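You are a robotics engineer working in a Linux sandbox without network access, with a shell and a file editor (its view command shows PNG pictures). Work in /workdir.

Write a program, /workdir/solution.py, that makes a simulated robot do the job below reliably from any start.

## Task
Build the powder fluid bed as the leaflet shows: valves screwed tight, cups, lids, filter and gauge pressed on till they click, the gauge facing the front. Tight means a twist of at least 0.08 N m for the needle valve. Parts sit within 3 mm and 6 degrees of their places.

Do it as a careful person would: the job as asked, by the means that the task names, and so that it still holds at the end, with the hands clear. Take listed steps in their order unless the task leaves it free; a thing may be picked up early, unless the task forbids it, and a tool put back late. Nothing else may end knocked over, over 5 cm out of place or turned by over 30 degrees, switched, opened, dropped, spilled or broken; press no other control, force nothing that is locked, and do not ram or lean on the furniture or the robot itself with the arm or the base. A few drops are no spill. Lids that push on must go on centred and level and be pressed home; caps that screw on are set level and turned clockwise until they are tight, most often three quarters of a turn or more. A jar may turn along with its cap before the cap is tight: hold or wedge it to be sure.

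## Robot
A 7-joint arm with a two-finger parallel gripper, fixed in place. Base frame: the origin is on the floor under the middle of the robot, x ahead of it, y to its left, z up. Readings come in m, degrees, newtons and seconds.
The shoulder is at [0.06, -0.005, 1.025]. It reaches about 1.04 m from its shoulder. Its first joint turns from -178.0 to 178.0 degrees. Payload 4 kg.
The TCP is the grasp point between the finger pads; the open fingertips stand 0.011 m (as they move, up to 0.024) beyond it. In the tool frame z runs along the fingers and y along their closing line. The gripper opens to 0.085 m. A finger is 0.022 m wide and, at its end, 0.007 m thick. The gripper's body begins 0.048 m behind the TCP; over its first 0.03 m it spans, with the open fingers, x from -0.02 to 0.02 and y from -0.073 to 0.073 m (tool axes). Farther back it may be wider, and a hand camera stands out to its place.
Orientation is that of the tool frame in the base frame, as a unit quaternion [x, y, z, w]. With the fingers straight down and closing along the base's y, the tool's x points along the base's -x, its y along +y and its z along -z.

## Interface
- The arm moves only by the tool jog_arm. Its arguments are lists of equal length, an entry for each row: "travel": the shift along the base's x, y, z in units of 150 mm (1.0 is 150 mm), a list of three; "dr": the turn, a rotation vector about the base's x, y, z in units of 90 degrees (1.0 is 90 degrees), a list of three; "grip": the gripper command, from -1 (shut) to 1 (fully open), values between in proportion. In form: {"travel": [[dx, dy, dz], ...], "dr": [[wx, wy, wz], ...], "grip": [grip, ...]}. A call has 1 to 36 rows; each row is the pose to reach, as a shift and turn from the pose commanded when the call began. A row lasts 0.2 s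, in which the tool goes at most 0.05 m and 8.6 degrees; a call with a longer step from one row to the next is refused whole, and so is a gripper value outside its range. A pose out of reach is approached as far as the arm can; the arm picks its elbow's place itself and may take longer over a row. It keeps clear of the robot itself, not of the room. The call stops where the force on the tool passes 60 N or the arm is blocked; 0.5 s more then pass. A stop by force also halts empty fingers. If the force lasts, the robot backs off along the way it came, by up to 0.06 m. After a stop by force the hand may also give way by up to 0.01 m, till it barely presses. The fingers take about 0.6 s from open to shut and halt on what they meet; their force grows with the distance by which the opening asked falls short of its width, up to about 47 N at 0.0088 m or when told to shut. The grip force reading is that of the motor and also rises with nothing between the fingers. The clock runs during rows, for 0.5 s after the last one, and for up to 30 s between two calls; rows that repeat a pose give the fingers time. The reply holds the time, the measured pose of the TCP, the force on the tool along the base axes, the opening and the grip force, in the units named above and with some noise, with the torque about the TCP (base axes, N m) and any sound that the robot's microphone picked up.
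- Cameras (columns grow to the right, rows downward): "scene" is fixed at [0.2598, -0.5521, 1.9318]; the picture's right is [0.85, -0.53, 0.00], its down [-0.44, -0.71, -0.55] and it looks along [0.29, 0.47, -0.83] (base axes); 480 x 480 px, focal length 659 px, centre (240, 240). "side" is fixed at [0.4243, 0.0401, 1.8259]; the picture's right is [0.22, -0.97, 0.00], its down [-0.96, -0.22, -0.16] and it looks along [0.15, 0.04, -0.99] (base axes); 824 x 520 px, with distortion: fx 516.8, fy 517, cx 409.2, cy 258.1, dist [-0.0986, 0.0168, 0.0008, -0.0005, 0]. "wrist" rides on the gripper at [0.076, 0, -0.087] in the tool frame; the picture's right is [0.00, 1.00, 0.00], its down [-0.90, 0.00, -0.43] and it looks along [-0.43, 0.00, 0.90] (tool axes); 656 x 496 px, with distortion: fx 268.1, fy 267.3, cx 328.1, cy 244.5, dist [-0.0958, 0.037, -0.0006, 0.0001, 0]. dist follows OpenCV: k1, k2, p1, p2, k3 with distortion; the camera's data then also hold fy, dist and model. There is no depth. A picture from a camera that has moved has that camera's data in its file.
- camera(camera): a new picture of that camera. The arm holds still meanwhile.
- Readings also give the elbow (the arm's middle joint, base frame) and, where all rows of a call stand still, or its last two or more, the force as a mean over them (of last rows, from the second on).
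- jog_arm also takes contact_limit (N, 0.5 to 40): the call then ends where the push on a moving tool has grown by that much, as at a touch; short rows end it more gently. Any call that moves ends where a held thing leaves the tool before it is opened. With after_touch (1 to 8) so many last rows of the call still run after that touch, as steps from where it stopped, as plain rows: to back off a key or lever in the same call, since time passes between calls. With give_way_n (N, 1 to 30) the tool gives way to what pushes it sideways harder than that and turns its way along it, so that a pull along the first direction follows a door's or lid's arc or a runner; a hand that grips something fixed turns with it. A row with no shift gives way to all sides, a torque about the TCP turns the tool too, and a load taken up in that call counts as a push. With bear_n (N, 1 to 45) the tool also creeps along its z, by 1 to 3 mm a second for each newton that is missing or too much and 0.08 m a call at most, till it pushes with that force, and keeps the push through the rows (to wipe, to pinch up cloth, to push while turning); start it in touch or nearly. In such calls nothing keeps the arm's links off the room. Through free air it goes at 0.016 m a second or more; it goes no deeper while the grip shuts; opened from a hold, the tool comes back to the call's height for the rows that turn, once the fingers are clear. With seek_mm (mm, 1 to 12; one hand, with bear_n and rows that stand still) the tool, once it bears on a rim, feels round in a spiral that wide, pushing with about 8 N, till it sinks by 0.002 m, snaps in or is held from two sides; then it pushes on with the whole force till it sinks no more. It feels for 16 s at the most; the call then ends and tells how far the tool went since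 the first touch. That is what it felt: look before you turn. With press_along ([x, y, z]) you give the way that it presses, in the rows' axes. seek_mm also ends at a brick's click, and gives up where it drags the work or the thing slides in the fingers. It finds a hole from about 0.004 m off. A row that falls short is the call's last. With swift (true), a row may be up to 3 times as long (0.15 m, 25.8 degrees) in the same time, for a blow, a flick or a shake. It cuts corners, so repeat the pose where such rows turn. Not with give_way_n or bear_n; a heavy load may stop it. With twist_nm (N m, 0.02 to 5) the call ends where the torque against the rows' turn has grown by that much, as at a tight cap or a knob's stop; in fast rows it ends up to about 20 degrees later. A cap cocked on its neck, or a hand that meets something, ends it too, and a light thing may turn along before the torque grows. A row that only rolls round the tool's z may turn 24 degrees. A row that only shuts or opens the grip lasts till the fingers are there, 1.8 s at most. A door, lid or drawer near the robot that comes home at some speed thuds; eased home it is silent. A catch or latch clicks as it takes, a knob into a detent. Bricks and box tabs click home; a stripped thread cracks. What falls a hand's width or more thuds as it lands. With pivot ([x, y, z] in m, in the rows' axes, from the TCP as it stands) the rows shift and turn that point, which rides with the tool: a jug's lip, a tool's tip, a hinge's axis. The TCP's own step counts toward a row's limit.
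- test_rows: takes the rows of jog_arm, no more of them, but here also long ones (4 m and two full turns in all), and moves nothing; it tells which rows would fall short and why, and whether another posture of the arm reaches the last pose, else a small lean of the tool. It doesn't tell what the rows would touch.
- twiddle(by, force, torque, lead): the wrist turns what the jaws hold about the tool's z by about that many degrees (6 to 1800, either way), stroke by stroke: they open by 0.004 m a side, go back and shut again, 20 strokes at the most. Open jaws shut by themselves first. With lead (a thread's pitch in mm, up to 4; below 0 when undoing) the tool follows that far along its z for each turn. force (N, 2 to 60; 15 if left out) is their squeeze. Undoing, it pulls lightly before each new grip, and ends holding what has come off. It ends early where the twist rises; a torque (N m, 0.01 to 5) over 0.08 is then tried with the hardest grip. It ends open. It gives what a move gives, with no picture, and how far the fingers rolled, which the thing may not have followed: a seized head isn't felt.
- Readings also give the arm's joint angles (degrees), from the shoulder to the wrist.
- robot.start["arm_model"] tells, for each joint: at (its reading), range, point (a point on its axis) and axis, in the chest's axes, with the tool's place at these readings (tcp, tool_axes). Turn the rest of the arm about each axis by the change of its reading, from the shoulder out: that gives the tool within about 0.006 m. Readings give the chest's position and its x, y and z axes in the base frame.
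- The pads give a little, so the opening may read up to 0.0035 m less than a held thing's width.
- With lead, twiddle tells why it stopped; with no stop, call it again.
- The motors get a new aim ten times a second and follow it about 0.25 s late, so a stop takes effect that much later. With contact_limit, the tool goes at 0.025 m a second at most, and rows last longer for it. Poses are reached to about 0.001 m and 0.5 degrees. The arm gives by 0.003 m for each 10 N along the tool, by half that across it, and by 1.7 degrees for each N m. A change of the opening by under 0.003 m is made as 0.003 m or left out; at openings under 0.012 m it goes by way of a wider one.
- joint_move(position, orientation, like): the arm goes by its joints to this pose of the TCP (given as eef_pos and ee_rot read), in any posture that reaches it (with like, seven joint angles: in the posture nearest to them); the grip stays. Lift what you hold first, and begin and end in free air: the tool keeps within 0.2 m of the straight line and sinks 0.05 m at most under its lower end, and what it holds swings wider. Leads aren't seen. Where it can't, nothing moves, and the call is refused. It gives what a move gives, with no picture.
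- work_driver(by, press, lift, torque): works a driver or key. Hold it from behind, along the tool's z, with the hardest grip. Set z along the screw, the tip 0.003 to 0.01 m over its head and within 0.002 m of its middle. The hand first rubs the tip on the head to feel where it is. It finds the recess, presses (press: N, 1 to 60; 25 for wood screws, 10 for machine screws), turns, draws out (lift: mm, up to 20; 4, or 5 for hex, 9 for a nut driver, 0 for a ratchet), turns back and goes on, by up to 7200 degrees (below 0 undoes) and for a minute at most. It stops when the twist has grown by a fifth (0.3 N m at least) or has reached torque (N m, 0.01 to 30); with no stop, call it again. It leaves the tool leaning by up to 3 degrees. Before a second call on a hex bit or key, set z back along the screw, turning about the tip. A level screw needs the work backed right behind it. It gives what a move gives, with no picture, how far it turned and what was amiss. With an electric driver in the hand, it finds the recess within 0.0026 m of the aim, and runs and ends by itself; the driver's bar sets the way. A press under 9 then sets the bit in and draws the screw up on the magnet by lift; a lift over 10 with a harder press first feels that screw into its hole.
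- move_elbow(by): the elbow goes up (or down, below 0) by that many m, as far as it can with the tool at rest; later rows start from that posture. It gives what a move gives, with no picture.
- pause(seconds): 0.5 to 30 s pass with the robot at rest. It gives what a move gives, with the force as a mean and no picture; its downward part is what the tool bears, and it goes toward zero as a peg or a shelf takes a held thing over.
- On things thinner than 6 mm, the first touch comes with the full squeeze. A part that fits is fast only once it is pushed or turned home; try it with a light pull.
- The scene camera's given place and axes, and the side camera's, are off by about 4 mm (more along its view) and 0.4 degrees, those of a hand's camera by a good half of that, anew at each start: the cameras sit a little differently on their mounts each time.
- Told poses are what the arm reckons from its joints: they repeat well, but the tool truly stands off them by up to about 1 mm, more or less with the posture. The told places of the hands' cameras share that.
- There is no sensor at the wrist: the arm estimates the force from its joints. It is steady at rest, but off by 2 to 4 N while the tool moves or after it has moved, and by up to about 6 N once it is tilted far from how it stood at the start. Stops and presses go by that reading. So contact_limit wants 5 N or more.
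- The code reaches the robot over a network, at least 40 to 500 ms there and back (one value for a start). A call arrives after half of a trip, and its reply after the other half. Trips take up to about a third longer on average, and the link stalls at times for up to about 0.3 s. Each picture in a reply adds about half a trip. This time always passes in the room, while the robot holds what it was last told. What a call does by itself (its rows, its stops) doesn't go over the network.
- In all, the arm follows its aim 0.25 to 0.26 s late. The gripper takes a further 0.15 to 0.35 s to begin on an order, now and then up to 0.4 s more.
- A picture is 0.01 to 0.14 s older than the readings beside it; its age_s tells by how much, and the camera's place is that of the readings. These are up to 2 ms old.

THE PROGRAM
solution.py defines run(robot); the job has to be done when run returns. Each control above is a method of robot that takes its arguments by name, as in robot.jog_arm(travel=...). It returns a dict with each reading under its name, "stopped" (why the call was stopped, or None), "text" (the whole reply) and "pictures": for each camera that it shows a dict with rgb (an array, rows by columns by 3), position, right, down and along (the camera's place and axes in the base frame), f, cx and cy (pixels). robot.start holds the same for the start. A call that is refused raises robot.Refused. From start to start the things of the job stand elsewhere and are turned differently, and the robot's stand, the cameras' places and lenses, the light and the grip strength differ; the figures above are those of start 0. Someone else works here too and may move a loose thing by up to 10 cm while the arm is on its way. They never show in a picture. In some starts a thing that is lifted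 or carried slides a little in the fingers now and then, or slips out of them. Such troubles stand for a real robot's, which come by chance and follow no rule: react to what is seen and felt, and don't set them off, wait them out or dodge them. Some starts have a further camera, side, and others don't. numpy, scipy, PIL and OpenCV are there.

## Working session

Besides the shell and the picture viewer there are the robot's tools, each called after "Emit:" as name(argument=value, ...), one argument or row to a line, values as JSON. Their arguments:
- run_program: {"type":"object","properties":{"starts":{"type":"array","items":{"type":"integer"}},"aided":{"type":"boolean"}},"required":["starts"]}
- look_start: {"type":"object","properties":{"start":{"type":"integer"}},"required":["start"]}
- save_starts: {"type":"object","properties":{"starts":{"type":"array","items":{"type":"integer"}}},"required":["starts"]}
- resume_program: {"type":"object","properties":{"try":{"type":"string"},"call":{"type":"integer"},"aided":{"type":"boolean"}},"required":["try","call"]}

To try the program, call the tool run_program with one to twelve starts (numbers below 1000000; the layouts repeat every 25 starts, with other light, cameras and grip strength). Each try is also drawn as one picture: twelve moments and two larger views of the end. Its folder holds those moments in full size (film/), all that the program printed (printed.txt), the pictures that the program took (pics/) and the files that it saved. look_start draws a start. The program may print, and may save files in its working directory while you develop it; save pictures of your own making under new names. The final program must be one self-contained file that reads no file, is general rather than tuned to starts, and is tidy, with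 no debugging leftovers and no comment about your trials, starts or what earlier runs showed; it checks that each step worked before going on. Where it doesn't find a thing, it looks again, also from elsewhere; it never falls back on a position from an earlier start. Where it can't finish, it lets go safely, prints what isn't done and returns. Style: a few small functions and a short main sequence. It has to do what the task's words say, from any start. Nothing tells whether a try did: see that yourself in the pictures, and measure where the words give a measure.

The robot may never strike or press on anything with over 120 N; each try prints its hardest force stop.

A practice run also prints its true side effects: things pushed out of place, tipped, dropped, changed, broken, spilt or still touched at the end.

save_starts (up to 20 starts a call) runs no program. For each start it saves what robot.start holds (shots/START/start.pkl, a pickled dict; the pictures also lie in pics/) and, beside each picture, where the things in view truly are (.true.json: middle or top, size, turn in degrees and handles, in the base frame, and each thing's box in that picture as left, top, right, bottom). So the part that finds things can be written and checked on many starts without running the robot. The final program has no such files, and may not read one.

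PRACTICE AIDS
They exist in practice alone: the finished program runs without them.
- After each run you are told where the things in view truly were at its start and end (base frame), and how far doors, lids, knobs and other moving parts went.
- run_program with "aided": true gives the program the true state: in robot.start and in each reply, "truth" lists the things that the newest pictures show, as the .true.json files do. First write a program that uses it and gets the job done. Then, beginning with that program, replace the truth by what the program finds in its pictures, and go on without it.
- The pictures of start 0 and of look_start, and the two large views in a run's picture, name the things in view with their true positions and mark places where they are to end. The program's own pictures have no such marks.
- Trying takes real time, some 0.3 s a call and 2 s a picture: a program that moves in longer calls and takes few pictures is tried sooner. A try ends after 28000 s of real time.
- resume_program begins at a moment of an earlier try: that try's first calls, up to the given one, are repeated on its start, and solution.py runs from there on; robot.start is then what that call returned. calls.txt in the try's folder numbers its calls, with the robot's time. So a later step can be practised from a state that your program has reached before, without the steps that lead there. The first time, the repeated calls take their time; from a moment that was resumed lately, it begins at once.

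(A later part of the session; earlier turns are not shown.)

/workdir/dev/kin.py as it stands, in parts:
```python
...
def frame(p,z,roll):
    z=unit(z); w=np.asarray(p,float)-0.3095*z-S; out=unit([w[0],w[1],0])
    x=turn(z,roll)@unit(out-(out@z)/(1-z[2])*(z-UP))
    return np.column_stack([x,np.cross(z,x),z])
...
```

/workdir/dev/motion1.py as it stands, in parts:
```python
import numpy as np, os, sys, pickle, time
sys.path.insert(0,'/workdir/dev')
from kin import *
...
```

Emit:
run_program(
  starts=[1,2,4,6,16,23],
  aided=true,
)

```text
start 1: the program ran to its end; ended at 49 s after 28 calls; force stops 0; side effects: none; picture: runs/006_start1/film.png
truly, at the start (base frame, m): fluid bed base middle [0.696, -0.05, 0.765], turned -95.0 degrees; porous disc middle [0.527, 0.303, 0.763], turned 16.0 degrees; porous disc middle [0.545, 0.24, 0.763], turned 16.0 degrees; porous disc middle [0.563, 0.177, 0.763], turned 16.0 degrees; powder cup middle [0.692, 0.22, 0.788], turned -74.0 degrees; cup lid middle [0.599, -0.39, 0.765], turned -87.0 degrees; needle valve middle [0.527, -0.334, 0.772], turned -87.0 degrees; powder cup middle [0.659, 0.335, 0.788], turned -74.0 degrees; cup lid middle [0.602, -0.456, 0.765], turned -87.0 degrees; needle valve middle [0.529, -0.394, 0.772], turned -87.0 degrees; powder cup middle [0.598, 0.279, 0.777], turned -178.0 degrees; cup lid middle [0.596, -0.324, 0.765], turned -87.0 degrees; needle valve middle [0.532, -0.454, 0.772], turned -87.0 degrees; air gauge middle [0.679, -0.431, 0.787], turned -87.0 degrees; air filter middle [0.675, -0.342, 0.788], turned -87.0 degrees; valve and lid board middle [0.597, -0.39, 0.753], turned -87.0 degrees
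truly, at the end (base frame, m): fluid bed base middle [0.696, -0.05, 0.765], turned -95.0 degrees; porous disc middle [0.527, 0.303, 0.763], turned 16.0 degrees; porous disc middle [0.545, 0.24, 0.763], turned 16.0 degrees; porous disc middle [0.563, 0.177, 0.763], turned 16.0 degrees; powder cup middle [0.692, 0.22, 0.788], turned -74.0 degrees; cup lid middle [0.599, -0.39, 0.765], turned -87.0 degrees; needle valve middle [0.527, -0.334, 0.772], turned -87.0 degrees; powder cup middle [0.659, 0.335, 0.788], turned -74.0 degrees; cup lid middle [0.602, -0.456, 0.765], turned -87.0 degrees; needle valve middle [0.529, -0.394, 0.772], turned -87.0 degrees; powder cup middle [0.598, 0.279, 0.777], turned -178.0 degrees; cup lid middle [0.596, -0.324, 0.765], turned -87.0 degrees; needle valve middle [0.532, -0.454, 0.772], turned -87.0 degrees; air gauge middle [0.679, -0.431, 0.787], turned -87.0 degrees; air filter middle [0.675, -0.342, 0.788], turned -87.0 degrees; cup and disc board middle [0.61, 0.259, 0.749], turned -74.0 degrees
[-0.3, 21.1, -0.3, 79.5, 0.2, 79.6, -0.2] 7.6 None

start 2: the program ran to its end; ended at 54 s after 32 calls; force stops 0; side effects: none; picture: runs/006_start2/film.png
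truly, at the start (base frame, m): fluid bed base middle [0.632, -0.028, 0.765], turned -1.0 degrees; porous disc middle [0.594, 0.283, 0.763], turned -9.0 degrees; porous disc middle [0.584, 0.218, 0.763], turned -9.0 degrees; porous disc middle [0.574, 0.152, 0.763], turned -9.0 degrees; powder cup middle [0.709, 0.138, 0.788], turned -99.0 degrees; cup lid middle [0.65, -0.363, 0.765], turned -85.0 degrees; needle valve middle [0.549, -0.308, 0.767], turned -127.0 degrees; powder cup middle [0.727, 0.256, 0.788], turned -99.0 degrees; cup lid middle [0.655, -0.429, 0.765], turned -85.0 degrees; needle valve middle [0.58, -0.369, 0.772], turned -85.0 degrees; powder cup middle [0.659, 0.206, 0.788], turned -99.0 degrees; cup lid middle [0.644, -0.297, 0.765], turned -85.0 degrees; needle valve middle [0.585, -0.429, 0.772], turned -85.0 degrees; air gauge middle [0.712, -0.402, 0.784], turned -111.0 degrees; air filter middle [0.724, -0.312, 0.788], turned -85.0 degrees; valve and lid board middle [0.648, -0.363, 0.753], turned -85.0 degrees
truly, at the end (base frame, m): fluid bed base middle [0.632, -0.028, 0.765], turned -1.0 degrees; porous disc middle [0.594, 0.283, 0.763], turned -9.0 degrees; porous disc middle [0.584, 0.218, 0.763], turned -9.0 degrees; porous disc middle [0.574, 0.152, 0.763], turned -9.0 degrees; powder cup middle [0.709, 0.138, 0.788], turned -99.0 degrees; cup lid middle [0.65, -0.363, 0.765], turned -85.0 degrees; needle valve middle [0.549, -0.308, 0.767], turned -127.0 degrees; powder cup middle [0.727, 0.256, 0.788], turned -99.0 degrees; cup lid middle [0.655, -0.429, 0.765], turned -85.0 degrees; needle valve middle [0.58, -0.369, 0.772], turned -85.0 degrees; powder cup middle [0.659, 0.206, 0.788], turned -99.0 degrees; cup lid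 middle [0.644, -0.297, 0.765], turned -85.0 degrees; needle valve middle [0.585, -0.429, 0.772], turned -85.0 degrees; air gauge middle [0.712, -0.402, 0.784], turned -111.0 degrees; air filter middle [0.724, -0.312, 0.788], turned -85.0 degrees; cup and disc board middle [0.651, 0.207, 0.749], turned -99.0 degrees
[0.2, 21.0, 0.4, 79.6, 0.1, 79.5, 0.0] 8.1 None

start 4: the program ran to its end; ended at 53 s after 32 calls; force stops 0; side effects: none; picture: runs/006_start4/film.png
truly, at the start (base frame, m): fluid bed base middle [0.62, 0.042, 0.765], turned -39.0 degrees; porous disc middle [0.565, 0.43, 0.763], turned 4.0 degrees; porous disc middle [0.569, 0.364, 0.763], turned 4.0 degrees; porous disc middle [0.573, 0.298, 0.763], turned 4.0 degrees; powder cup middle [0.708, 0.312, 0.788], turned -86.0 degrees; cup lid middle [0.645, -0.259, 0.765], turned -104.0 degrees; needle valve middle [0.592, -0.184, 0.772], turned -104.0 degrees; powder cup middle [0.701, 0.432, 0.788], turned -86.0 degrees; cup lid middle [0.629, -0.323, 0.765], turned -104.0 degrees; needle valve middle [0.577, -0.242, 0.772], turned -104.0 degrees; powder cup middle [0.645, 0.369, 0.788], turned -86.0 degrees; cup lid middle [0.661, -0.195, 0.765], turned -104.0 degrees; needle valve middle [0.563, -0.3, 0.772], turned -104.0 degrees; air gauge middle [0.796, -0.261, 0.75], turned 87.0 degrees; air filter middle [0.732, -0.234, 0.788], turned -104.0 degrees; cup and disc board middle [0.637, 0.368, 0.749], turned -86.0 degrees
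truly, at the end (base frame, m): fluid bed base middle [0.62, 0.042, 0.765], turned -39.0 degrees; porous disc middle [0.565, 0.43, 0.763], turned 4.0 degrees; porous disc middle [0.569, 0.364, 0.763], turned 4.0 degrees; porous disc middle [0.573, 0.298, 0.763], turned 4.0 degrees; powder cup middle [0.708, 0.312, 0.788], turned -86.0 degrees; cup lid middle [0.645, -0.259, 0.765], turned -104.0 degrees; needle valve middle [0.592, -0.184, 0.772], turned -104.0 degrees; powder cup middle [0.701, 0.432, 0.788], turned -86.0 degrees; cup lid middle [0.629, -0.323, 0.765], turned -104.0 degrees; needle valve middle [0.577, -0.242, 0.772], turned -104.0 degrees; powder cup middle [0.645, 0.369, 0.788], turned -86.0 degrees; cup lid middle [0.661, -0.195, 0.765], turned -104.0 degrees; needle valve middle [0.563, -0.3, 0.772], turned -104.0 degrees; air gauge middle [0.796, -0.261, 0.75], turned 87.0 degrees; air filter middle [0.732, -0.234, 0.788], turned -104.0 degrees; cup and disc board middle [0.637, 0.368, 0.749], turned -86.0 degrees
[-1.0, 21.0, -1.3, 79.5, 0.5, 79.4, -0.2] 7.9 None

start 6: the program ran to its end; ended at 65 s after 36 calls; force stops 0; side effects: none; picture: runs/006_start6/film.png
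truly, at the start (base frame, m): fluid bed base middle [0.576, 0.034, 0.765], turned -165.0 degrees; porous disc middle [0.515, 0.331, 0.763], turned 7.0 degrees; porous disc middle [0.523, 0.265, 0.763], turned 7.0 degrees; porous disc middle [0.532, 0.2, 0.763], turned 7.0 degrees; powder cup middle [0.666, 0.223, 0.788], turned -83.0 degrees; cup lid middle [0.578, -0.296, 0.765], turned -80.0 degrees; needle valve middle [0.499, -0.249, 0.772], turned -80.0 degrees; powder cup middle [0.651, 0.342, 0.788], turned -83.0 degrees; cup lid middle [0.589, -0.362, 0.765], turned -80.0 degrees; needle valve middle [0.48, -0.316, 0.765], turned -17.0 degrees; powder cup middle [0.599, 0.275, 0.788], turned -83.0 degrees; cup lid middle [0.566, -0.231, 0.765], turned -81.0 degrees; needle valve middle [0.519, -0.367, 0.772], turned -80.0 degrees; air gauge middle [0.662, -0.328, 0.787], turned -80.0 degrees; air filter middle [0.606, -0.223, 0.766], turned 177.0 degrees; valve and lid board middle [0.576, -0.297, 0.753], turned -80.0 degrees
truly, at the end (base frame, m): fluid bed base middle [0.576, 0.034, 0.765], turned -165.0 degrees; porous disc middle [0.515, 0.331, 0.763], turned 7.0 degrees; porous disc middle [0.523, 0.265, 0.763], turned 7.0 degrees; porous disc middle [0.532, 0.2, 0.763], turned 7.0 degrees; powder cup middle [0.666, 0.223, 0.788], turned -83.0 degrees; cup lid middle [0.578, -0.296, 0.765], turned -80.0 degrees; needle valve middle [0.499, -0.249, 0.772], turned -80.0 degrees; powder cup middle [0.651, 0.342, 0.788], turned -83.0 degrees; cup lid middle [0.589, -0.362, 0.765], turned -80.0 degrees; needle valve middle [0.48, -0.316, 0.765], turned -17.0 degrees; powder cup middle [0.599, 0.275, 0.788], turned -83.0 degrees; cup lid middle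 [0.566, -0.231, 0.765], turned -81.0 degrees; needle valve middle [0.519, -0.367, 0.772], turned -80.0 degrees; air gauge middle [0.662, -0.328, 0.787], turned -80.0 degrees; air filter middle [0.606, -0.223, 0.766], turned 177.0 degrees; cup and disc board middle [0.591, 0.274, 0.749], turned -83.0 degrees
[-0.6, 21.0, -0.8, 79.7, 0.3, 79.2, 0.1] 6.7 None

start 16: the program ran to its end; ended at 59 s after 32 calls; force stops 0; side effects: none; picture: runs/006_start16/film.png
truly, at the start (base frame, m): fluid bed base middle [0.634, 0.142, 0.765], turned -77.0 degrees; porous disc middle [0.592, 0.53, 0.763], turned -4.0 degrees; porous disc middle [0.587, 0.464, 0.763], turned -4.0 degrees; porous disc middle [0.582, 0.398, 0.763], turned -4.0 degrees; powder cup middle [0.718, 0.395, 0.788], turned -94.0 degrees; cup lid middle [0.645, -0.15, 0.765], turned -88.0 degrees; needle valve middle [0.573, -0.093, 0.772], turned -88.0 degrees; powder cup middle [0.727, 0.515, 0.788], turned -94.0 degrees; cup lid middle [0.648, -0.216, 0.765], turned -88.0 degrees; needle valve middle [0.603, -0.172, 0.765], turned -13.0 degrees; powder cup middle [0.663, 0.459, 0.788], turned -94.0 degrees; cup lid middle [0.642, -0.084, 0.765], turned -88.0 degrees; needle valve middle [0.578, -0.213, 0.772], turned -88.0 degrees; air gauge middle [0.707, -0.211, 0.784], turned 89.0 degrees; air filter middle [0.721, -0.101, 0.788], turned -88.0 degrees; valve and lid board middle [0.643, -0.15, 0.753], turned -88.0 degrees
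truly, at the end (base frame, m): fluid bed base middle [0.634, 0.142, 0.765], turned -77.0 degrees; porous disc middle [0.592, 0.53, 0.763], turned -4.0 degrees; porous disc middle [0.587, 0.464, 0.763], turned -4.0 degrees; porous disc middle [0.582, 0.398, 0.763], turned -4.0 degrees; powder cup middle [0.718, 0.395, 0.788], turned -94.0 degrees; cup lid middle [0.645, -0.15, 0.765], turned -88.0 degrees; needle valve middle [0.573, -0.093, 0.772], turned -88.0 degrees; powder cup middle [0.727, 0.515, 0.788], turned -94.0 degrees; cup lid middle [0.648, -0.216, 0.765], turned -88.0 degrees; needle valve middle [0.603, -0.172, 0.765], turned -13.0 degrees; powder cup middle [0.663, 0.459, 0.788], turned -94.0 degrees; cup lid middle [0.642, -0.084, 0.765], turned -88.0 degrees; needle valve middle [0.578, -0.213, 0.772], turned -88.0 degrees; air gauge middle [0.707, -0.211, 0.784], turned 89.0 degrees; air filter middle [0.721, -0.101, 0.788], turned -88.0 degrees; cup and disc board middle [0.655, 0.459, 0.749], turned -94.0 degrees
[0.4, 21.0, 0.6, 79.6, 0.0, 79.5, 0.3] 7.9 None

start 23: the program ran to its end; ended at 67 s after 36 calls; force stops 0; side effects: none; picture: runs/006_start23/film.png
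truly, at the start (base frame, m): fluid bed base middle [0.698, 0.032, 0.765], turned -90.0 degrees; porous disc middle [0.571, 0.401, 0.763], turned 1.0 degrees; porous disc middle [0.572, 0.335, 0.763], turned 1.0 degrees; porous disc middle [0.574, 0.269, 0.763], turned 1.0 degrees; powder cup middle [0.705, 0.259, 0.777], turned 100.0 degrees; cup lid middle [0.684, -0.247, 0.765], turned -85.0 degrees; needle valve middle [0.621, -0.194, 0.772], turned -90.0 degrees; powder cup middle [0.707, 0.398, 0.788], turned -89.0 degrees; cup lid middle [0.684, -0.327, 0.765], turned -105.0 degrees; needle valve middle [0.621, -0.254, 0.772], turned -90.0 degrees; powder cup middle [0.648, 0.337, 0.788], turned -89.0 degrees; cup lid middle [0.691, -0.188, 0.765], turned -90.0 degrees; needle valve middle [0.621, -0.314, 0.772], turned -90.0 degrees; air gauge middle [0.723, -0.284, 0.762], turned 102.0 degrees; air filter middle [0.733, -0.208, 0.766], turned 174.0 degrees; cup and disc board middle [0.64, 0.337, 0.749], turned -89.0 degrees
truly, at the end (base frame, m): fluid bed base middle [0.698, 0.032, 0.765], turned -90.0 degrees; porous disc middle [0.571, 0.401, 0.763], turned 1.0 degrees; porous disc middle [0.572, 0.335, 0.763], turned 1.0 degrees; porous disc middle [0.574, 0.269, 0.763], turned 1.0 degrees; powder cup middle [0.705, 0.259, 0.777], turned 100.0 degrees; cup lid middle [0.684, -0.247, 0.765], turned -85.0 degrees; needle valve middle [0.621, -0.194, 0.772], turned -90.0 degrees; powder cup middle [0.707, 0.398, 0.788], turned -89.0 degrees; cup lid middle [0.684, -0.327, 0.765], turned -105.0 degrees; needle valve middle [0.621, -0.254, 0.772], turned -90.0 degrees; powder cup middle [0.648, 0.337, 0.788], turned -89.0 degrees; cup lid middle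 [0.691, -0.188, 0.765], turned -90.0 degrees; needle valve middle [0.621, -0.314, 0.772], turned -90.0 degrees; air gauge middle [0.723, -0.284, 0.762], turned 102.0 degrees; air filter middle [0.733, -0.208, 0.766], turned 174.0 degrees; cup and disc board middle [0.64, 0.337, 0.749], turned -89.0 degrees
[0.1, 21.0, 0.5, 79.6, -0.3, 79.4, 0.6] 7.9 None
```

```bash
cd /workdir; tail -n 5 runs/0*/printed.txt | cut -c1-200 | tail -30
```

```text
    (array([ 0.5, -0.9, -0.1]), array([ 0.07,  0.15, -0.1 ]))
0 [8.9, 30.1, -0.4, 109.8, -0.3, 10.2, 0.8] (array([-0.4,  0.8,  0.2]), array([-0.09,  0.11,  0.28])) [-3.0, 1.6, -0.6] [-0.11, -0.42, -0.29]
0 [-15.3, 38.6, -15.5, 94.8, -29.8, 38.1, -10.2] (array([-0.4, -0.3,  0.4]), array([-0.19,  0.01, -0.04])) [-2.3, -0.2, 1.5] [-0.06, -0.29, -0.43]
0 [31.0, 37.7, 11.0, 95.2, 34.2, 39.5, 7.3] (array([ 0.2,  0.4, -0.8]), array([-0.13,  0.11,  0.2 ])) [-2.4, -0.4, -0.9] [-0.23, -0.52, 0.03]
0 [53.1, 48.7, 67.1, 125.7, 56.9, -46.6, 105.6] (array([0.4, 0.1, 0.1]), array([ 0.08, -0.3 ,  0.14])) [-2.1, 3.4, 0.2] [-0.32, -0.32, -0.68]

==> runs/005_start0/printed.txt <==
joints allow a turn about the tool's z of: [240.0, -230.0]
chest position: [0.0, 0.0, 1.0247]
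chest axes: [[1.0, 0.0, 0.0], [0.0, 1.0, 0.0], [0.0, 0.0, 1.0]]
{'stopped': None, 'text': 'would fall short: row 2 (row 2: joint 4 at its end (1 is at the shoulder); short by 0.143 m and 0.0 degrees; no clear posture reaches the last pose from here)', 'would fall 
real 50.22734546661377

==> runs/006_start1/printed.txt <==
[-0.3, 21.1, -0.3, 79.5, 0.2, 79.6, -0.2] 7.6 None

==> runs/006_start16/printed.txt <==
[0.4, 21.0, 0.6, 79.6, 0.0, 79.5, 0.3] 7.9 None

==> runs/006_start2/printed.txt <==
[0.2, 21.0, 0.4, 79.6, 0.1, 79.5, 0.0] 8.1 None

==> runs/006_start23/printed.txt <==
[0.1, 21.0, 0.5, 79.6, -0.3, 79.4, 0.6] 7.9 None

==> runs/006_start4/printed.txt <==
[-1.0, 21.0, -1.3, 79.5, 0.5, 79.4, -0.2] 7.9 None

==> runs/006_start6/printed.txt <==
[-0.6, 21.0, -0.8, 79.7, 0.3, 79.2, 0.1] 6.7 None
```

```bash
cd /workdir && cat > dev/io_.py <<'EOF'
import pickle,cv2,numpy as np
def load(path,cam='wrist'):
    r=pickle.load(open(path,'rb')); p=r['pictures'][cam]
    if p['rgb'].ndim<3: p['rgb']=cv2.imdecode(p['rgb'],1)
    return r
def bgr(path,cam='wrist'): return np.ascontiguousarray(load(path,cam)['pictures'][cam]['rgb'][:,:,::-1])
def sheet(ims,cols,out):
    h=max(i.shape[0] for i in ims); w=max(i.shape[1] for i in ims)
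    ims=[cv2.copyMakeBorder(i,0,h-i.shape[0],0,w-i.shape[1],0) for i in ims]; ims+=[ims[0]*0]*(-len(ims)%cols)
    cv2.imwrite(out,np.vstack([np.hstack(ims[k:k+cols]) for k in range(0,len(ims),cols)]))
EOF
python3 -c "
import sys; sys.path.insert(0,'dev')
from io_ import *
import glob
sheet([bgr(f'runs/006_start{s}/s{k}.pkl') for s in (4,16) for k in range(3)],3,'v/a.png')
fs=sorted(glob.glob('runs/006_start*/l*.pkl')); print(fs)
sheet([cv2.resize(bgr(f)[90:330,190:470],None,fx=1.7,fy=1.7,interpolation=cv2.INTER_CUBIC) for f in fs],4,'v/b.png')
"
```

```text
['runs/006_start16/l0a.pkl', 'runs/006_start16/l0b.pkl', 'runs/006_start2/l0a.pkl', 'runs/006_start2/l0b.pkl', 'runs/006_start23/l1a.pkl', 'runs/006_start23/l1b.pkl', 'runs/006_start23/l2a.pkl', 'runs/006_start23/l2b.pkl', 'runs/006_start4/l0a.pkl', 'runs/006_start4/l0b.pkl', 'runs/006_start6/l0a.pkl', 'runs/006_start6/l0b.pkl', 'runs/006_start6/l1a.pkl', 'runs/006_start6/l1b.pkl']
```

View /workdir/v/a.png

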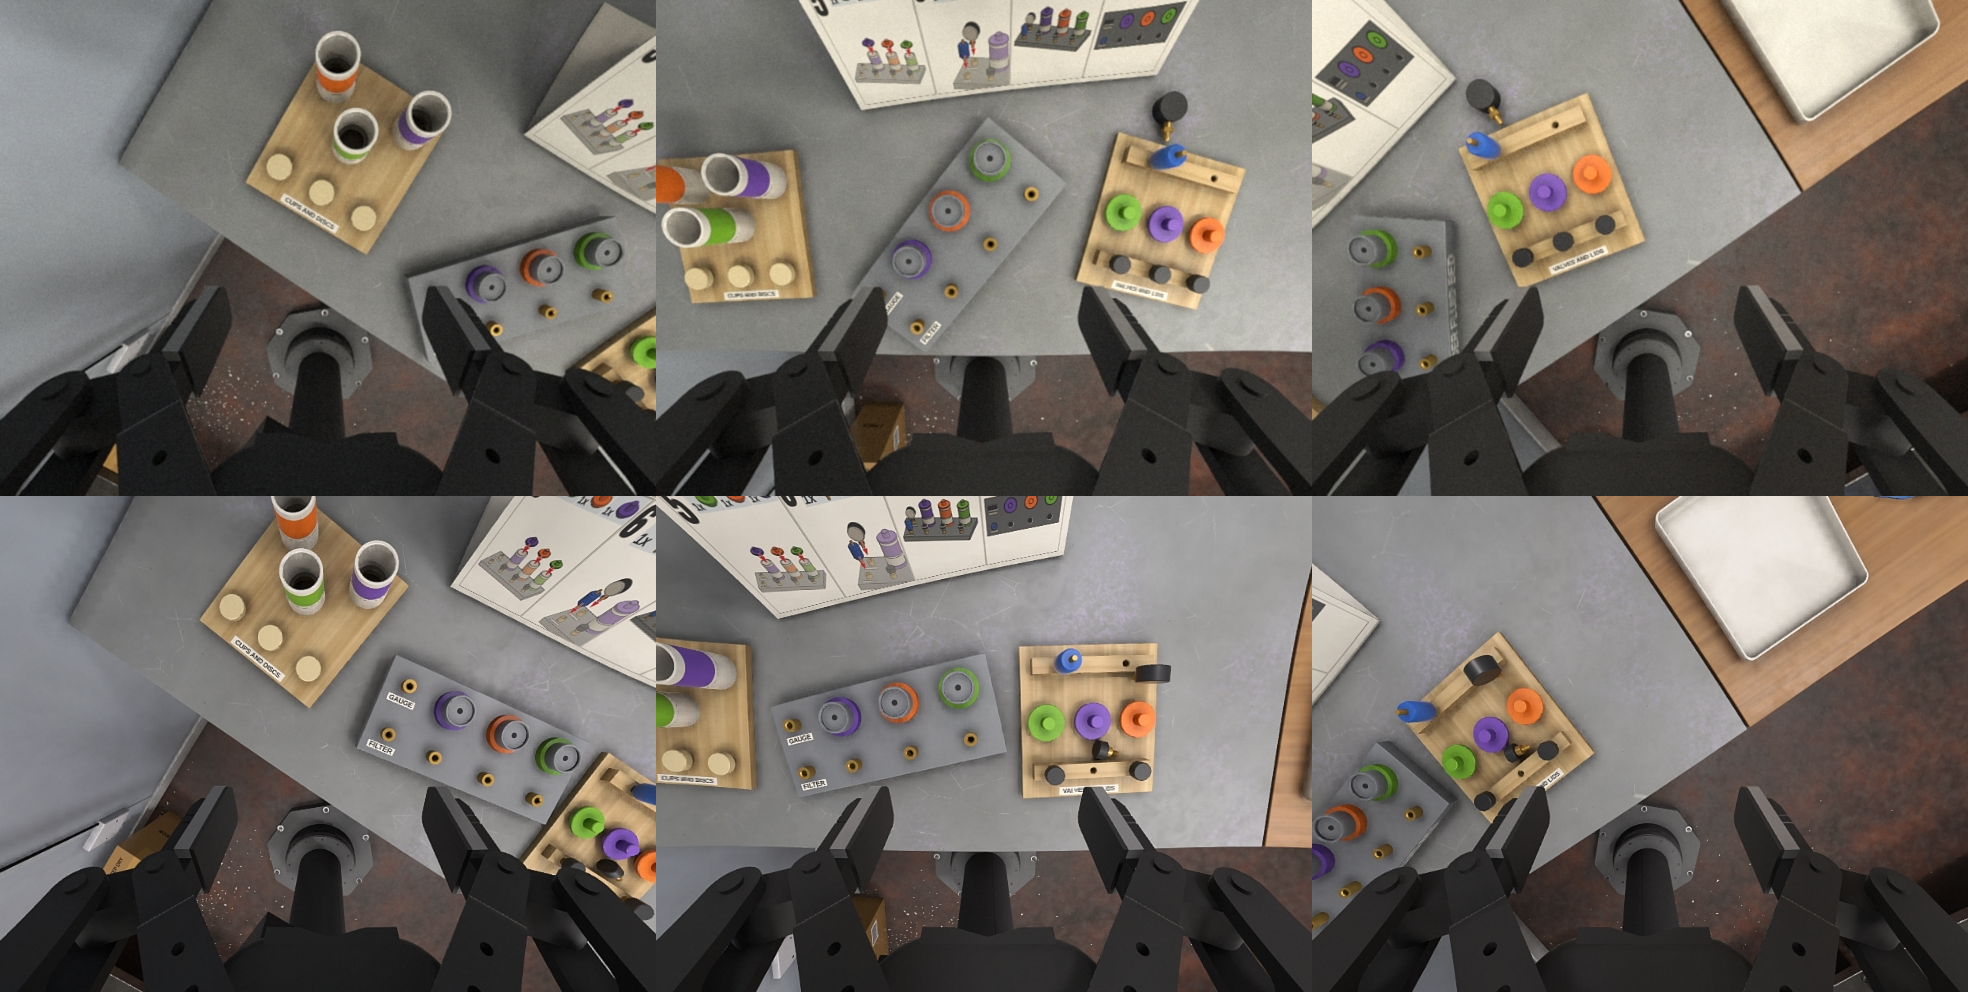

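View /workdir/v/b.png

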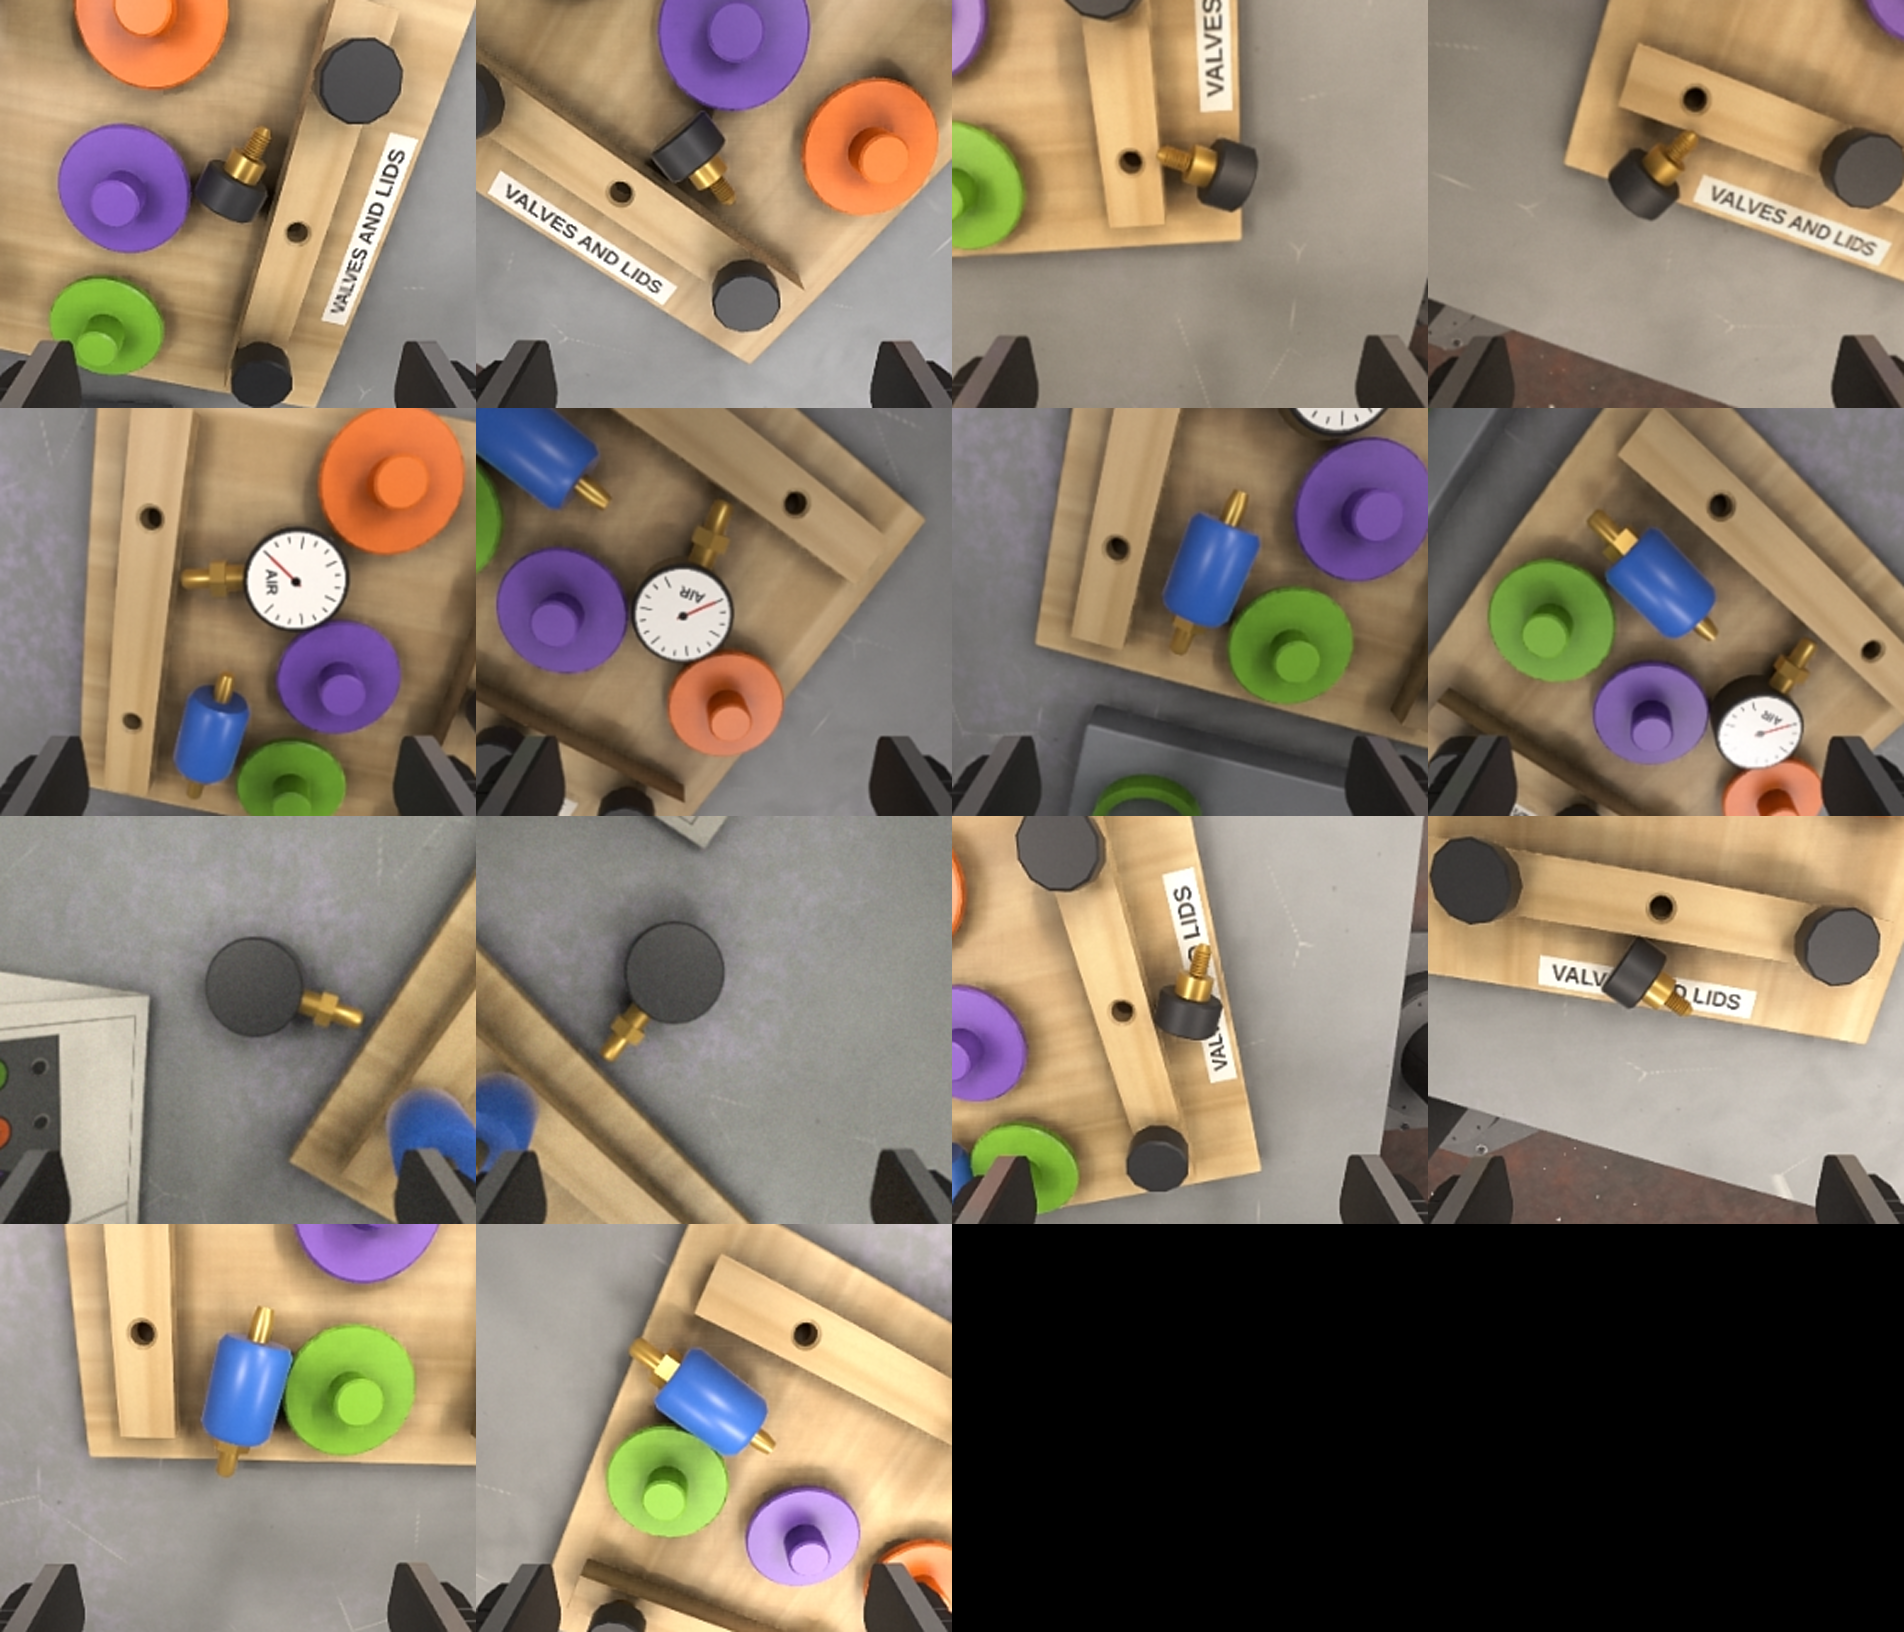

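```bash
cd /workdir && mkdir -p src && cat > src/a_head.py <<'EOF'
"""Builds the powder fluid bed: valves, discs, cups, lids, then filter and gauge."""
import itertools
from dataclasses import dataclass
from functools import lru_cache

import cv2
import numpy as np
from scipy.optimize import least_squares
from scipy.spatial.transform import Rotation

MM = 0.001
X, Y, Z = np.eye(3)


# ---------------------------------------------------------------- poses (4 x 4 matrices)

def unit(v):
    return np.asarray(v, float) / np.maximum(np.linalg.norm(v, axis=-1, keepdims=True), 1e-12)


def dist(a, b=0.0):
    return np.linalg.norm(np.asarray(a, float) - b, axis=-1)


def angle(a, b):
    return np.degrees(np.arccos(np.clip(np.sum(unit(a) * unit(b), axis=-1), -1, 1)))


def pose(position=(0, 0, 0), axes=np.eye(3)):
    result = np.eye(4)
    result[:3, :3], result[:3, 3] = axes, position
    return result


def spin(axis, degrees):
    return pose(axes=Rotation.from_rotvec(unit(axis) * degrees, degrees=True).as_matrix())


def inverse(frame):
    return pose(-frame[:3, :3].T @ frame[:3, 3], frame[:3, :3].T)


def apply(frame, points):
    return np.asarray(points, float) @ frame[:3, :3].T + frame[:3, 3]


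def shifted(frame, by):
    return pose(by) @ frame


def rotation_between(start, end):
    return Rotation.from_matrix(end[:3, :3] @ start[:3, :3].T).as_rotvec(degrees=True)


def nudged(frame, step, about):
    """The frame shifted by step[:3] and turned by step[3:] (radians) about a point."""
    turned = pose(about + step[:3], Rotation.from_rotvec(step[3:]).as_matrix())
    return turned @ pose(-about) @ frame
EOF
cat > dev/tri.py <<'EOF'
import sys; sys.path[:0]=['/workdir/dev','/workdir/src']
from io_ import *
from a_head import *
def cam(p): return pose(p['position'],np.column_stack([p['right'],p['down'],p['along']]))
def proj(p,C,P):
    q=apply(inverse(C),P); x,y=q[...,0]/q[...,2],q[...,1]/q[...,2]
    k1,k2,p1,p2,k3=p.get('dist',np.zeros(5)); r2=x*x+y*y; g=1+k1*r2+k2*r2**2+k3*r2**3
    return np.stack([p['f']*(x*g+2*p1*x*y+p2*(r2+2*x*x))+p['cx'],p.get('fy',p['f'])*(y*g+p1*(r2+2*y*y)+2*p2*x*y)+p['cy']],-1)
def ortho(p,F,xr,yr,res=0.00025):
    gx,gy=np.meshgrid(np.arange(*xr,res),np.arange(yr[1],yr[0],-res))
    uv=proj(p,cam(p),apply(F,np.stack([gx,gy,gx*0],-1))).astype(np.float32)
    return cv2.remap(p['rgb'],uv[...,0],uv[...,1],cv2.INTER_CUBIC)[:,:,::-1].copy()
def grid(im,xr,yr,res,step=0.01):
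    for x in np.arange(np.ceil(xr[0]/step)*step,xr[1],step):
        u=int((x-xr[0])/res); cv2.line(im,(u,0),(u,8),(0,0,255),1); cv2.putText(im,f'{x*1000:.0f}',(u-10,20),0,0.35,(0,0,255))
    for y in np.arange(np.ceil(yr[0]/step)*step,yr[1],step):
        v=int((yr[1]-y)/res); cv2.line(im,(0,v),(8,v),(0,0,255),1); cv2.putText(im,f'{y*1000:.0f}',(10,v+4),0,0.35,(0,0,255))
    return im
EOF
python3 - <<'EOF'
import sys; sys.path[:0]=['/workdir/dev']
from tri import *
ims=[]
p=load('runs/006_start16/s1.pkl')['pictures']['wrist']
p=load('runs/006_start16/b1.pkl')['pictures']['wrist']
xr,yr=(-.17,.17),(-.08,.08)
ims.append(grid(ortho(p,pose([0.634,0.142,0.786])@spin(Z,-77),xr,yr,0.00035),xr,yr,0.00035))
p=load('runs/006_start16/v0.pkl')['pictures']['wrist']
xr,yr=(-.11,.11),(-.12,.12)
ims.append(grid(ortho(p,pose([0.643,-0.15,0.767])@spin(Z,-88),xr,yr,0.00045),xr,yr,0.00045))
a=np.hstack([cv2.copyMakeBorder(i,0,540-i.shape[0],0,0,0) for i in ims]); 
ims=[]
for f,c,yaw in (('006_start6/l1a',[0.48,-0.316,0.765],None),('006_start6/l0a',[0.606,-0.223,0.766],0),('006_start23/l1a',[0.723,-0.284,0.762],0)):
    p=load(f'runs/{f}.pkl')['pictures']['wrist']; xr=yr=(-.044,.044)
    ims.append(grid(ortho(p,pose(c),xr,yr,0.00018),xr,yr,0.00018))
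sheet([a,np.hstack(ims)],1,'v/a.png')
for s in (1,2,4,6,16,23):
    for t in load(f'runs/006_start{s}/s0.pkl')['truth']+load(f'runs/006_start{s}/s2.pkl')['truth']:
        if 'board' in t['name']: print(t)
    p=load(f'runs/006_start{s}/s0.pkl')['pictures']['wrist']; print({k:p[k] for k in ('f','fy','cx','cy','dist')})
EOF
```

```text
{'name': 'cup and disc board', 'centre': [0.61, 0.259, 0.749], 'size': [0.2, 0.22, 0.018], 'yaw': -74.0, 'tilt': 0, 'foot_top_z': [0.74, 0.758]}
{'name': 'valve and lid board', 'centre': [0.597, -0.39, 0.753], 'size': [0.2, 0.22, 0.027], 'yaw': -87.0, 'tilt': 0, 'foot_top_z': [0.74, 0.767]}
{'f': 268.1, 'fy': 267.3, 'cx': 328.1, 'cy': 244.5, 'dist': array([-0.0958,  0.037 , -0.0006,  0.0001,  0.    ])}
{'name': 'cup and disc board', 'centre': [0.651, 0.207, 0.749], 'size': [0.2, 0.22, 0.018], 'yaw': -99.0, 'tilt': 0, 'foot_top_z': [0.74, 0.758]}
{'name': 'valve and lid board', 'centre': [0.648, -0.363, 0.753], 'size': [0.2, 0.22, 0.027], 'yaw': -85.0, 'tilt': 0, 'foot_top_z': [0.74, 0.767]}
{'f': 268.1, 'fy': 267.3, 'cx': 328.1, 'cy': 244.5, 'dist': array([-0.0958,  0.037 , -0.0006,  0.0001,  0.    ])}
{'name': 'cup and disc board', 'centre': [0.637, 0.368, 0.749], 'size': [0.2, 0.22, 0.018], 'yaw': -86.0, 'tilt': 0, 'foot_top_z': [0.74, 0.758]}
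{'name': 'valve and lid board', 'centre': [0.643, -0.258, 0.753], 'size': [0.2, 0.22, 0.027], 'yaw': -104.0, 'tilt': 0, 'foot_top_z': [0.74, 0.767]}
{'f': 268.1, 'fy': 267.3, 'cx': 328.1, 'cy': 244.5, 'dist': array([-0.0958,  0.037 , -0.0006,  0.0001,  0.    ])}
{'name': 'cup and disc board', 'centre': [0.591, 0.274, 0.749], 'size': [0.2, 0.22, 0.018], 'yaw': -83.0, 'tilt': 0, 'foot_top_z': [0.74, 0.758]}
{'name': 'valve and lid board', 'centre': [0.576, -0.297, 0.753], 'size': [0.2, 0.22, 0.027], 'yaw': -80.0, 'tilt': 0, 'foot_top_z': [0.74, 0.767]}
{'f': 268.1, 'fy': 267.3, 'cx': 328.1, 'cy': 244.5, 'dist': array([-0.0958,  0.037 , -0.0006,  0.0001,  0.    ])}
{'name': 'cup and disc board', 'centre': [0.655, 0.459, 0.749], 'size': [0.2, 0.22, 0.018], 'yaw': -94.0, 'tilt': 0, 'foot_top_z': [0.74, 0.758]}
{'name': 'valve and lid board', 'centre': [0.643, -0.15, 0.753], 'size': [0.2, 0.22, 0.027], 'yaw': -88.0, 'tilt': 0, 'foot_top_z': [0.74, 0.767]}
{'f': 268.1, 'fy': 267.3, 'cx': 328.1, 'cy': 244.5, 'dist': array([-0.0958,  0.037 , -0.0006,  0.0001,  0.    ])}
{'name': 'cup and disc board', 'centre': [0.64, 0.337, 0.749], 'size': [0.2, 0.22, 0.018], 'yaw': -89.0, 'tilt': 0, 'foot_top_z': [0.74, 0.758]}
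{'name': 'valve and lid board', 'centre': [0.689, -0.254, 0.753], 'size': [0.2, 0.22, 0.027], 'yaw': -90.0, 'tilt': 0, 'foot_top_z': [0.74, 0.767]}
{'f': 268.1, 'fy': 267.3, 'cx': 328.1, 'cy': 244.5, 'dist': array([-0.0958,  0.037 , -0.0006,  0.0001,  0.    ])}
```

View /workdir/v/a.png

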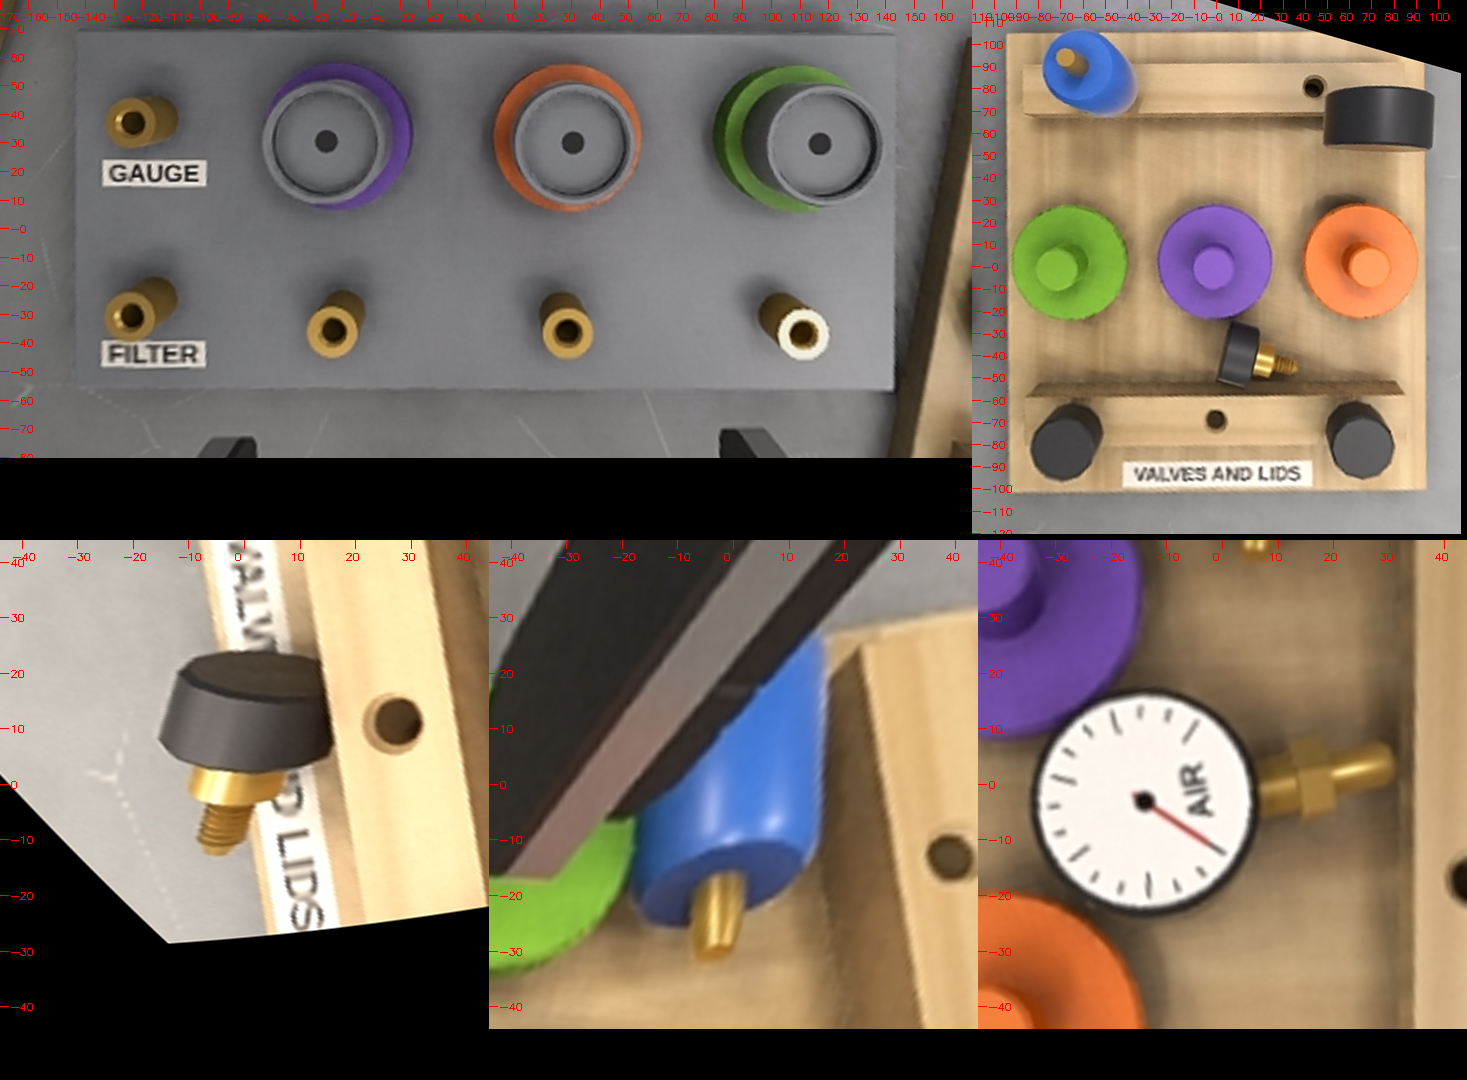

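```bash
cd /workdir && cat > dev/ba.py <<'EOF'
# bundle adjustment on dots and port holes: base geometry + per-start camera mount
import sys,glob; sys.path[:0]=['/workdir/dev']
from tri import *
F=np.array([[-55,30,46],[30,30,46],[115,30,46],[-55,-37,40],[30,-37,40],[115,-37,40],[-128,-32,40],[-128,38,40]])*MM
sets={0:sorted(glob.glob('runs/004_start0/b0*.pkl'))}
for s in (1,2,4,6,16,23): sets[s]=sorted(glob.glob(f'runs/006_start{s}/b*.pkl'))
B={};V={}
for s,fs in sets.items():
    V[s]=[load(f) for f in fs]; t=[t for t in V[s][0]['truth'] if 'base' in t['name']][0]; B[s]=[*t['centre'][:2],t['yaw']]
S=list(sets)
def unpack(x):
    f=x[:24].reshape(8,3); return f,{s:x[24+9*i:33+9*i] for i,s in enumerate(S)}
def model(f,q,s,p):
    base=pose([B[s][0]+q[0],B[s][1]+q[1],0.74])@spin(Z,B[s][2]+np.degrees(q[2]))
    return proj(p,cam(p)@pose(q[3:6],Rotation.from_rotvec(q[6:]).as_matrix()),apply(base,f))
x=np.r_[F.ravel(),np.zeros(9*len(S))]
for it,gate in enumerate((12,6,3)):
    f,Q=unpack(x); obs=[]
    for s in S:
        for v in V[s]:
            p=v['pictures']['wrist']; g=cv2.GaussianBlur(p['rgb'].astype(np.float32).mean(2),(0,0),0.7)
            for k,uv in enumerate(model(f,Q[s],s,p)):
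                u,w=np.round(uv).astype(int); R=22
                if not(R<u<656-R and R<w<(380 if abs(u-328)<70 else 265)): continue
                roi=g[w-R:w+R+1,u-R:u+R+1]; c=roi[R-gate:R+gate+1,R-gate:R+gate+1]; j=np.unravel_index(c.argmin(),c.shape); j=(j[0]+R-gate,j[1]+R-gate)
                n,l=cv2.connectedComponents((roi<(roi[j]*0.55+np.median(roi)*0.45)).astype(np.uint8)); m=l==l[j]
                if 8<m.sum()<300: yy,xx=np.nonzero(m); obs.append((s,p,k,np.array([xx.mean()+u-R,yy.mean()+w-R])))
    def res(x):
        f,Q=unpack(x); r=[(model(f[k],Q[s],s,p)-uv)*(1 if k<3 else 0.3) for s,p,k,uv in obs]
        return np.concatenate(r+[Q[s]/np.array([.0004,.0004,.005,.0025,.0025,.0025,.005,.005,.005])*0.4 for s in S])
    sol=least_squares(res,x,loss='soft_l1',f_scale=0.5,x_scale=0.001); x=sol.x
    print(len(obs),np.median(abs(sol.fun)),np.sqrt(np.mean(sol.fun**2)))
f,Q=unpack(x); print((f*1000).round(2))
for s in S: print(s,(Q[s]*[1e3,1e3,57.3,1e3,1e3,1e3,57.3,57.3,57.3]).round(2))
pickle.dump((Q,B),open('dev/ba.pkl','wb'))
EOF
time python3 dev/ba.py
```

```text
222 0.09746074766485435 1.3549708182271232
222 0.08671329646597882 0.22212738161798068
223 0.08535686098528003 0.22118219863404914
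[[ -55.43   30.55   45.77]
 [  30.51   30.57   45.77]
 [ 116.46   30.67   45.76]
 [ -55.11  -40.26   36.02]
 [  30.74  -40.21   35.82]
 [ 116.63  -40.11   36.32]
 [-128.67  -35.18   36.6 ]
 [-129.05   35.49   36.21]]
0 [ 0.27 -0.47 -0.12 -1.76  0.77 -0.26  0.02  0.43 -0.09]
1 [-0.81  0.75  0.19 -1.21  2.04 -0.1  -0.19 -0.05 -0.13]
2 [-0.92  1.08  0.03 -1.83 -0.13  2.61  0.03 -0.19  0.07]
4 [ 0.74 -0.31  0.01 -0.07  1.16  4.36  0.01  0.32  0.16]
6 [-0.65  1.09  0.06 -0.1  -1.12 -3.83  0.28  0.06  0.07]
16 [ 0.39  1.24  0.   -0.84 -1.1   0.7   0.    0.1  -0.31]
23 [-0.42 -1.02 -0.17 -1.63  1.09 -3.4  -0.1   0.07 -0.14]
real	0m24.803s
user	0m27.231s
sys	0m0.100s
```

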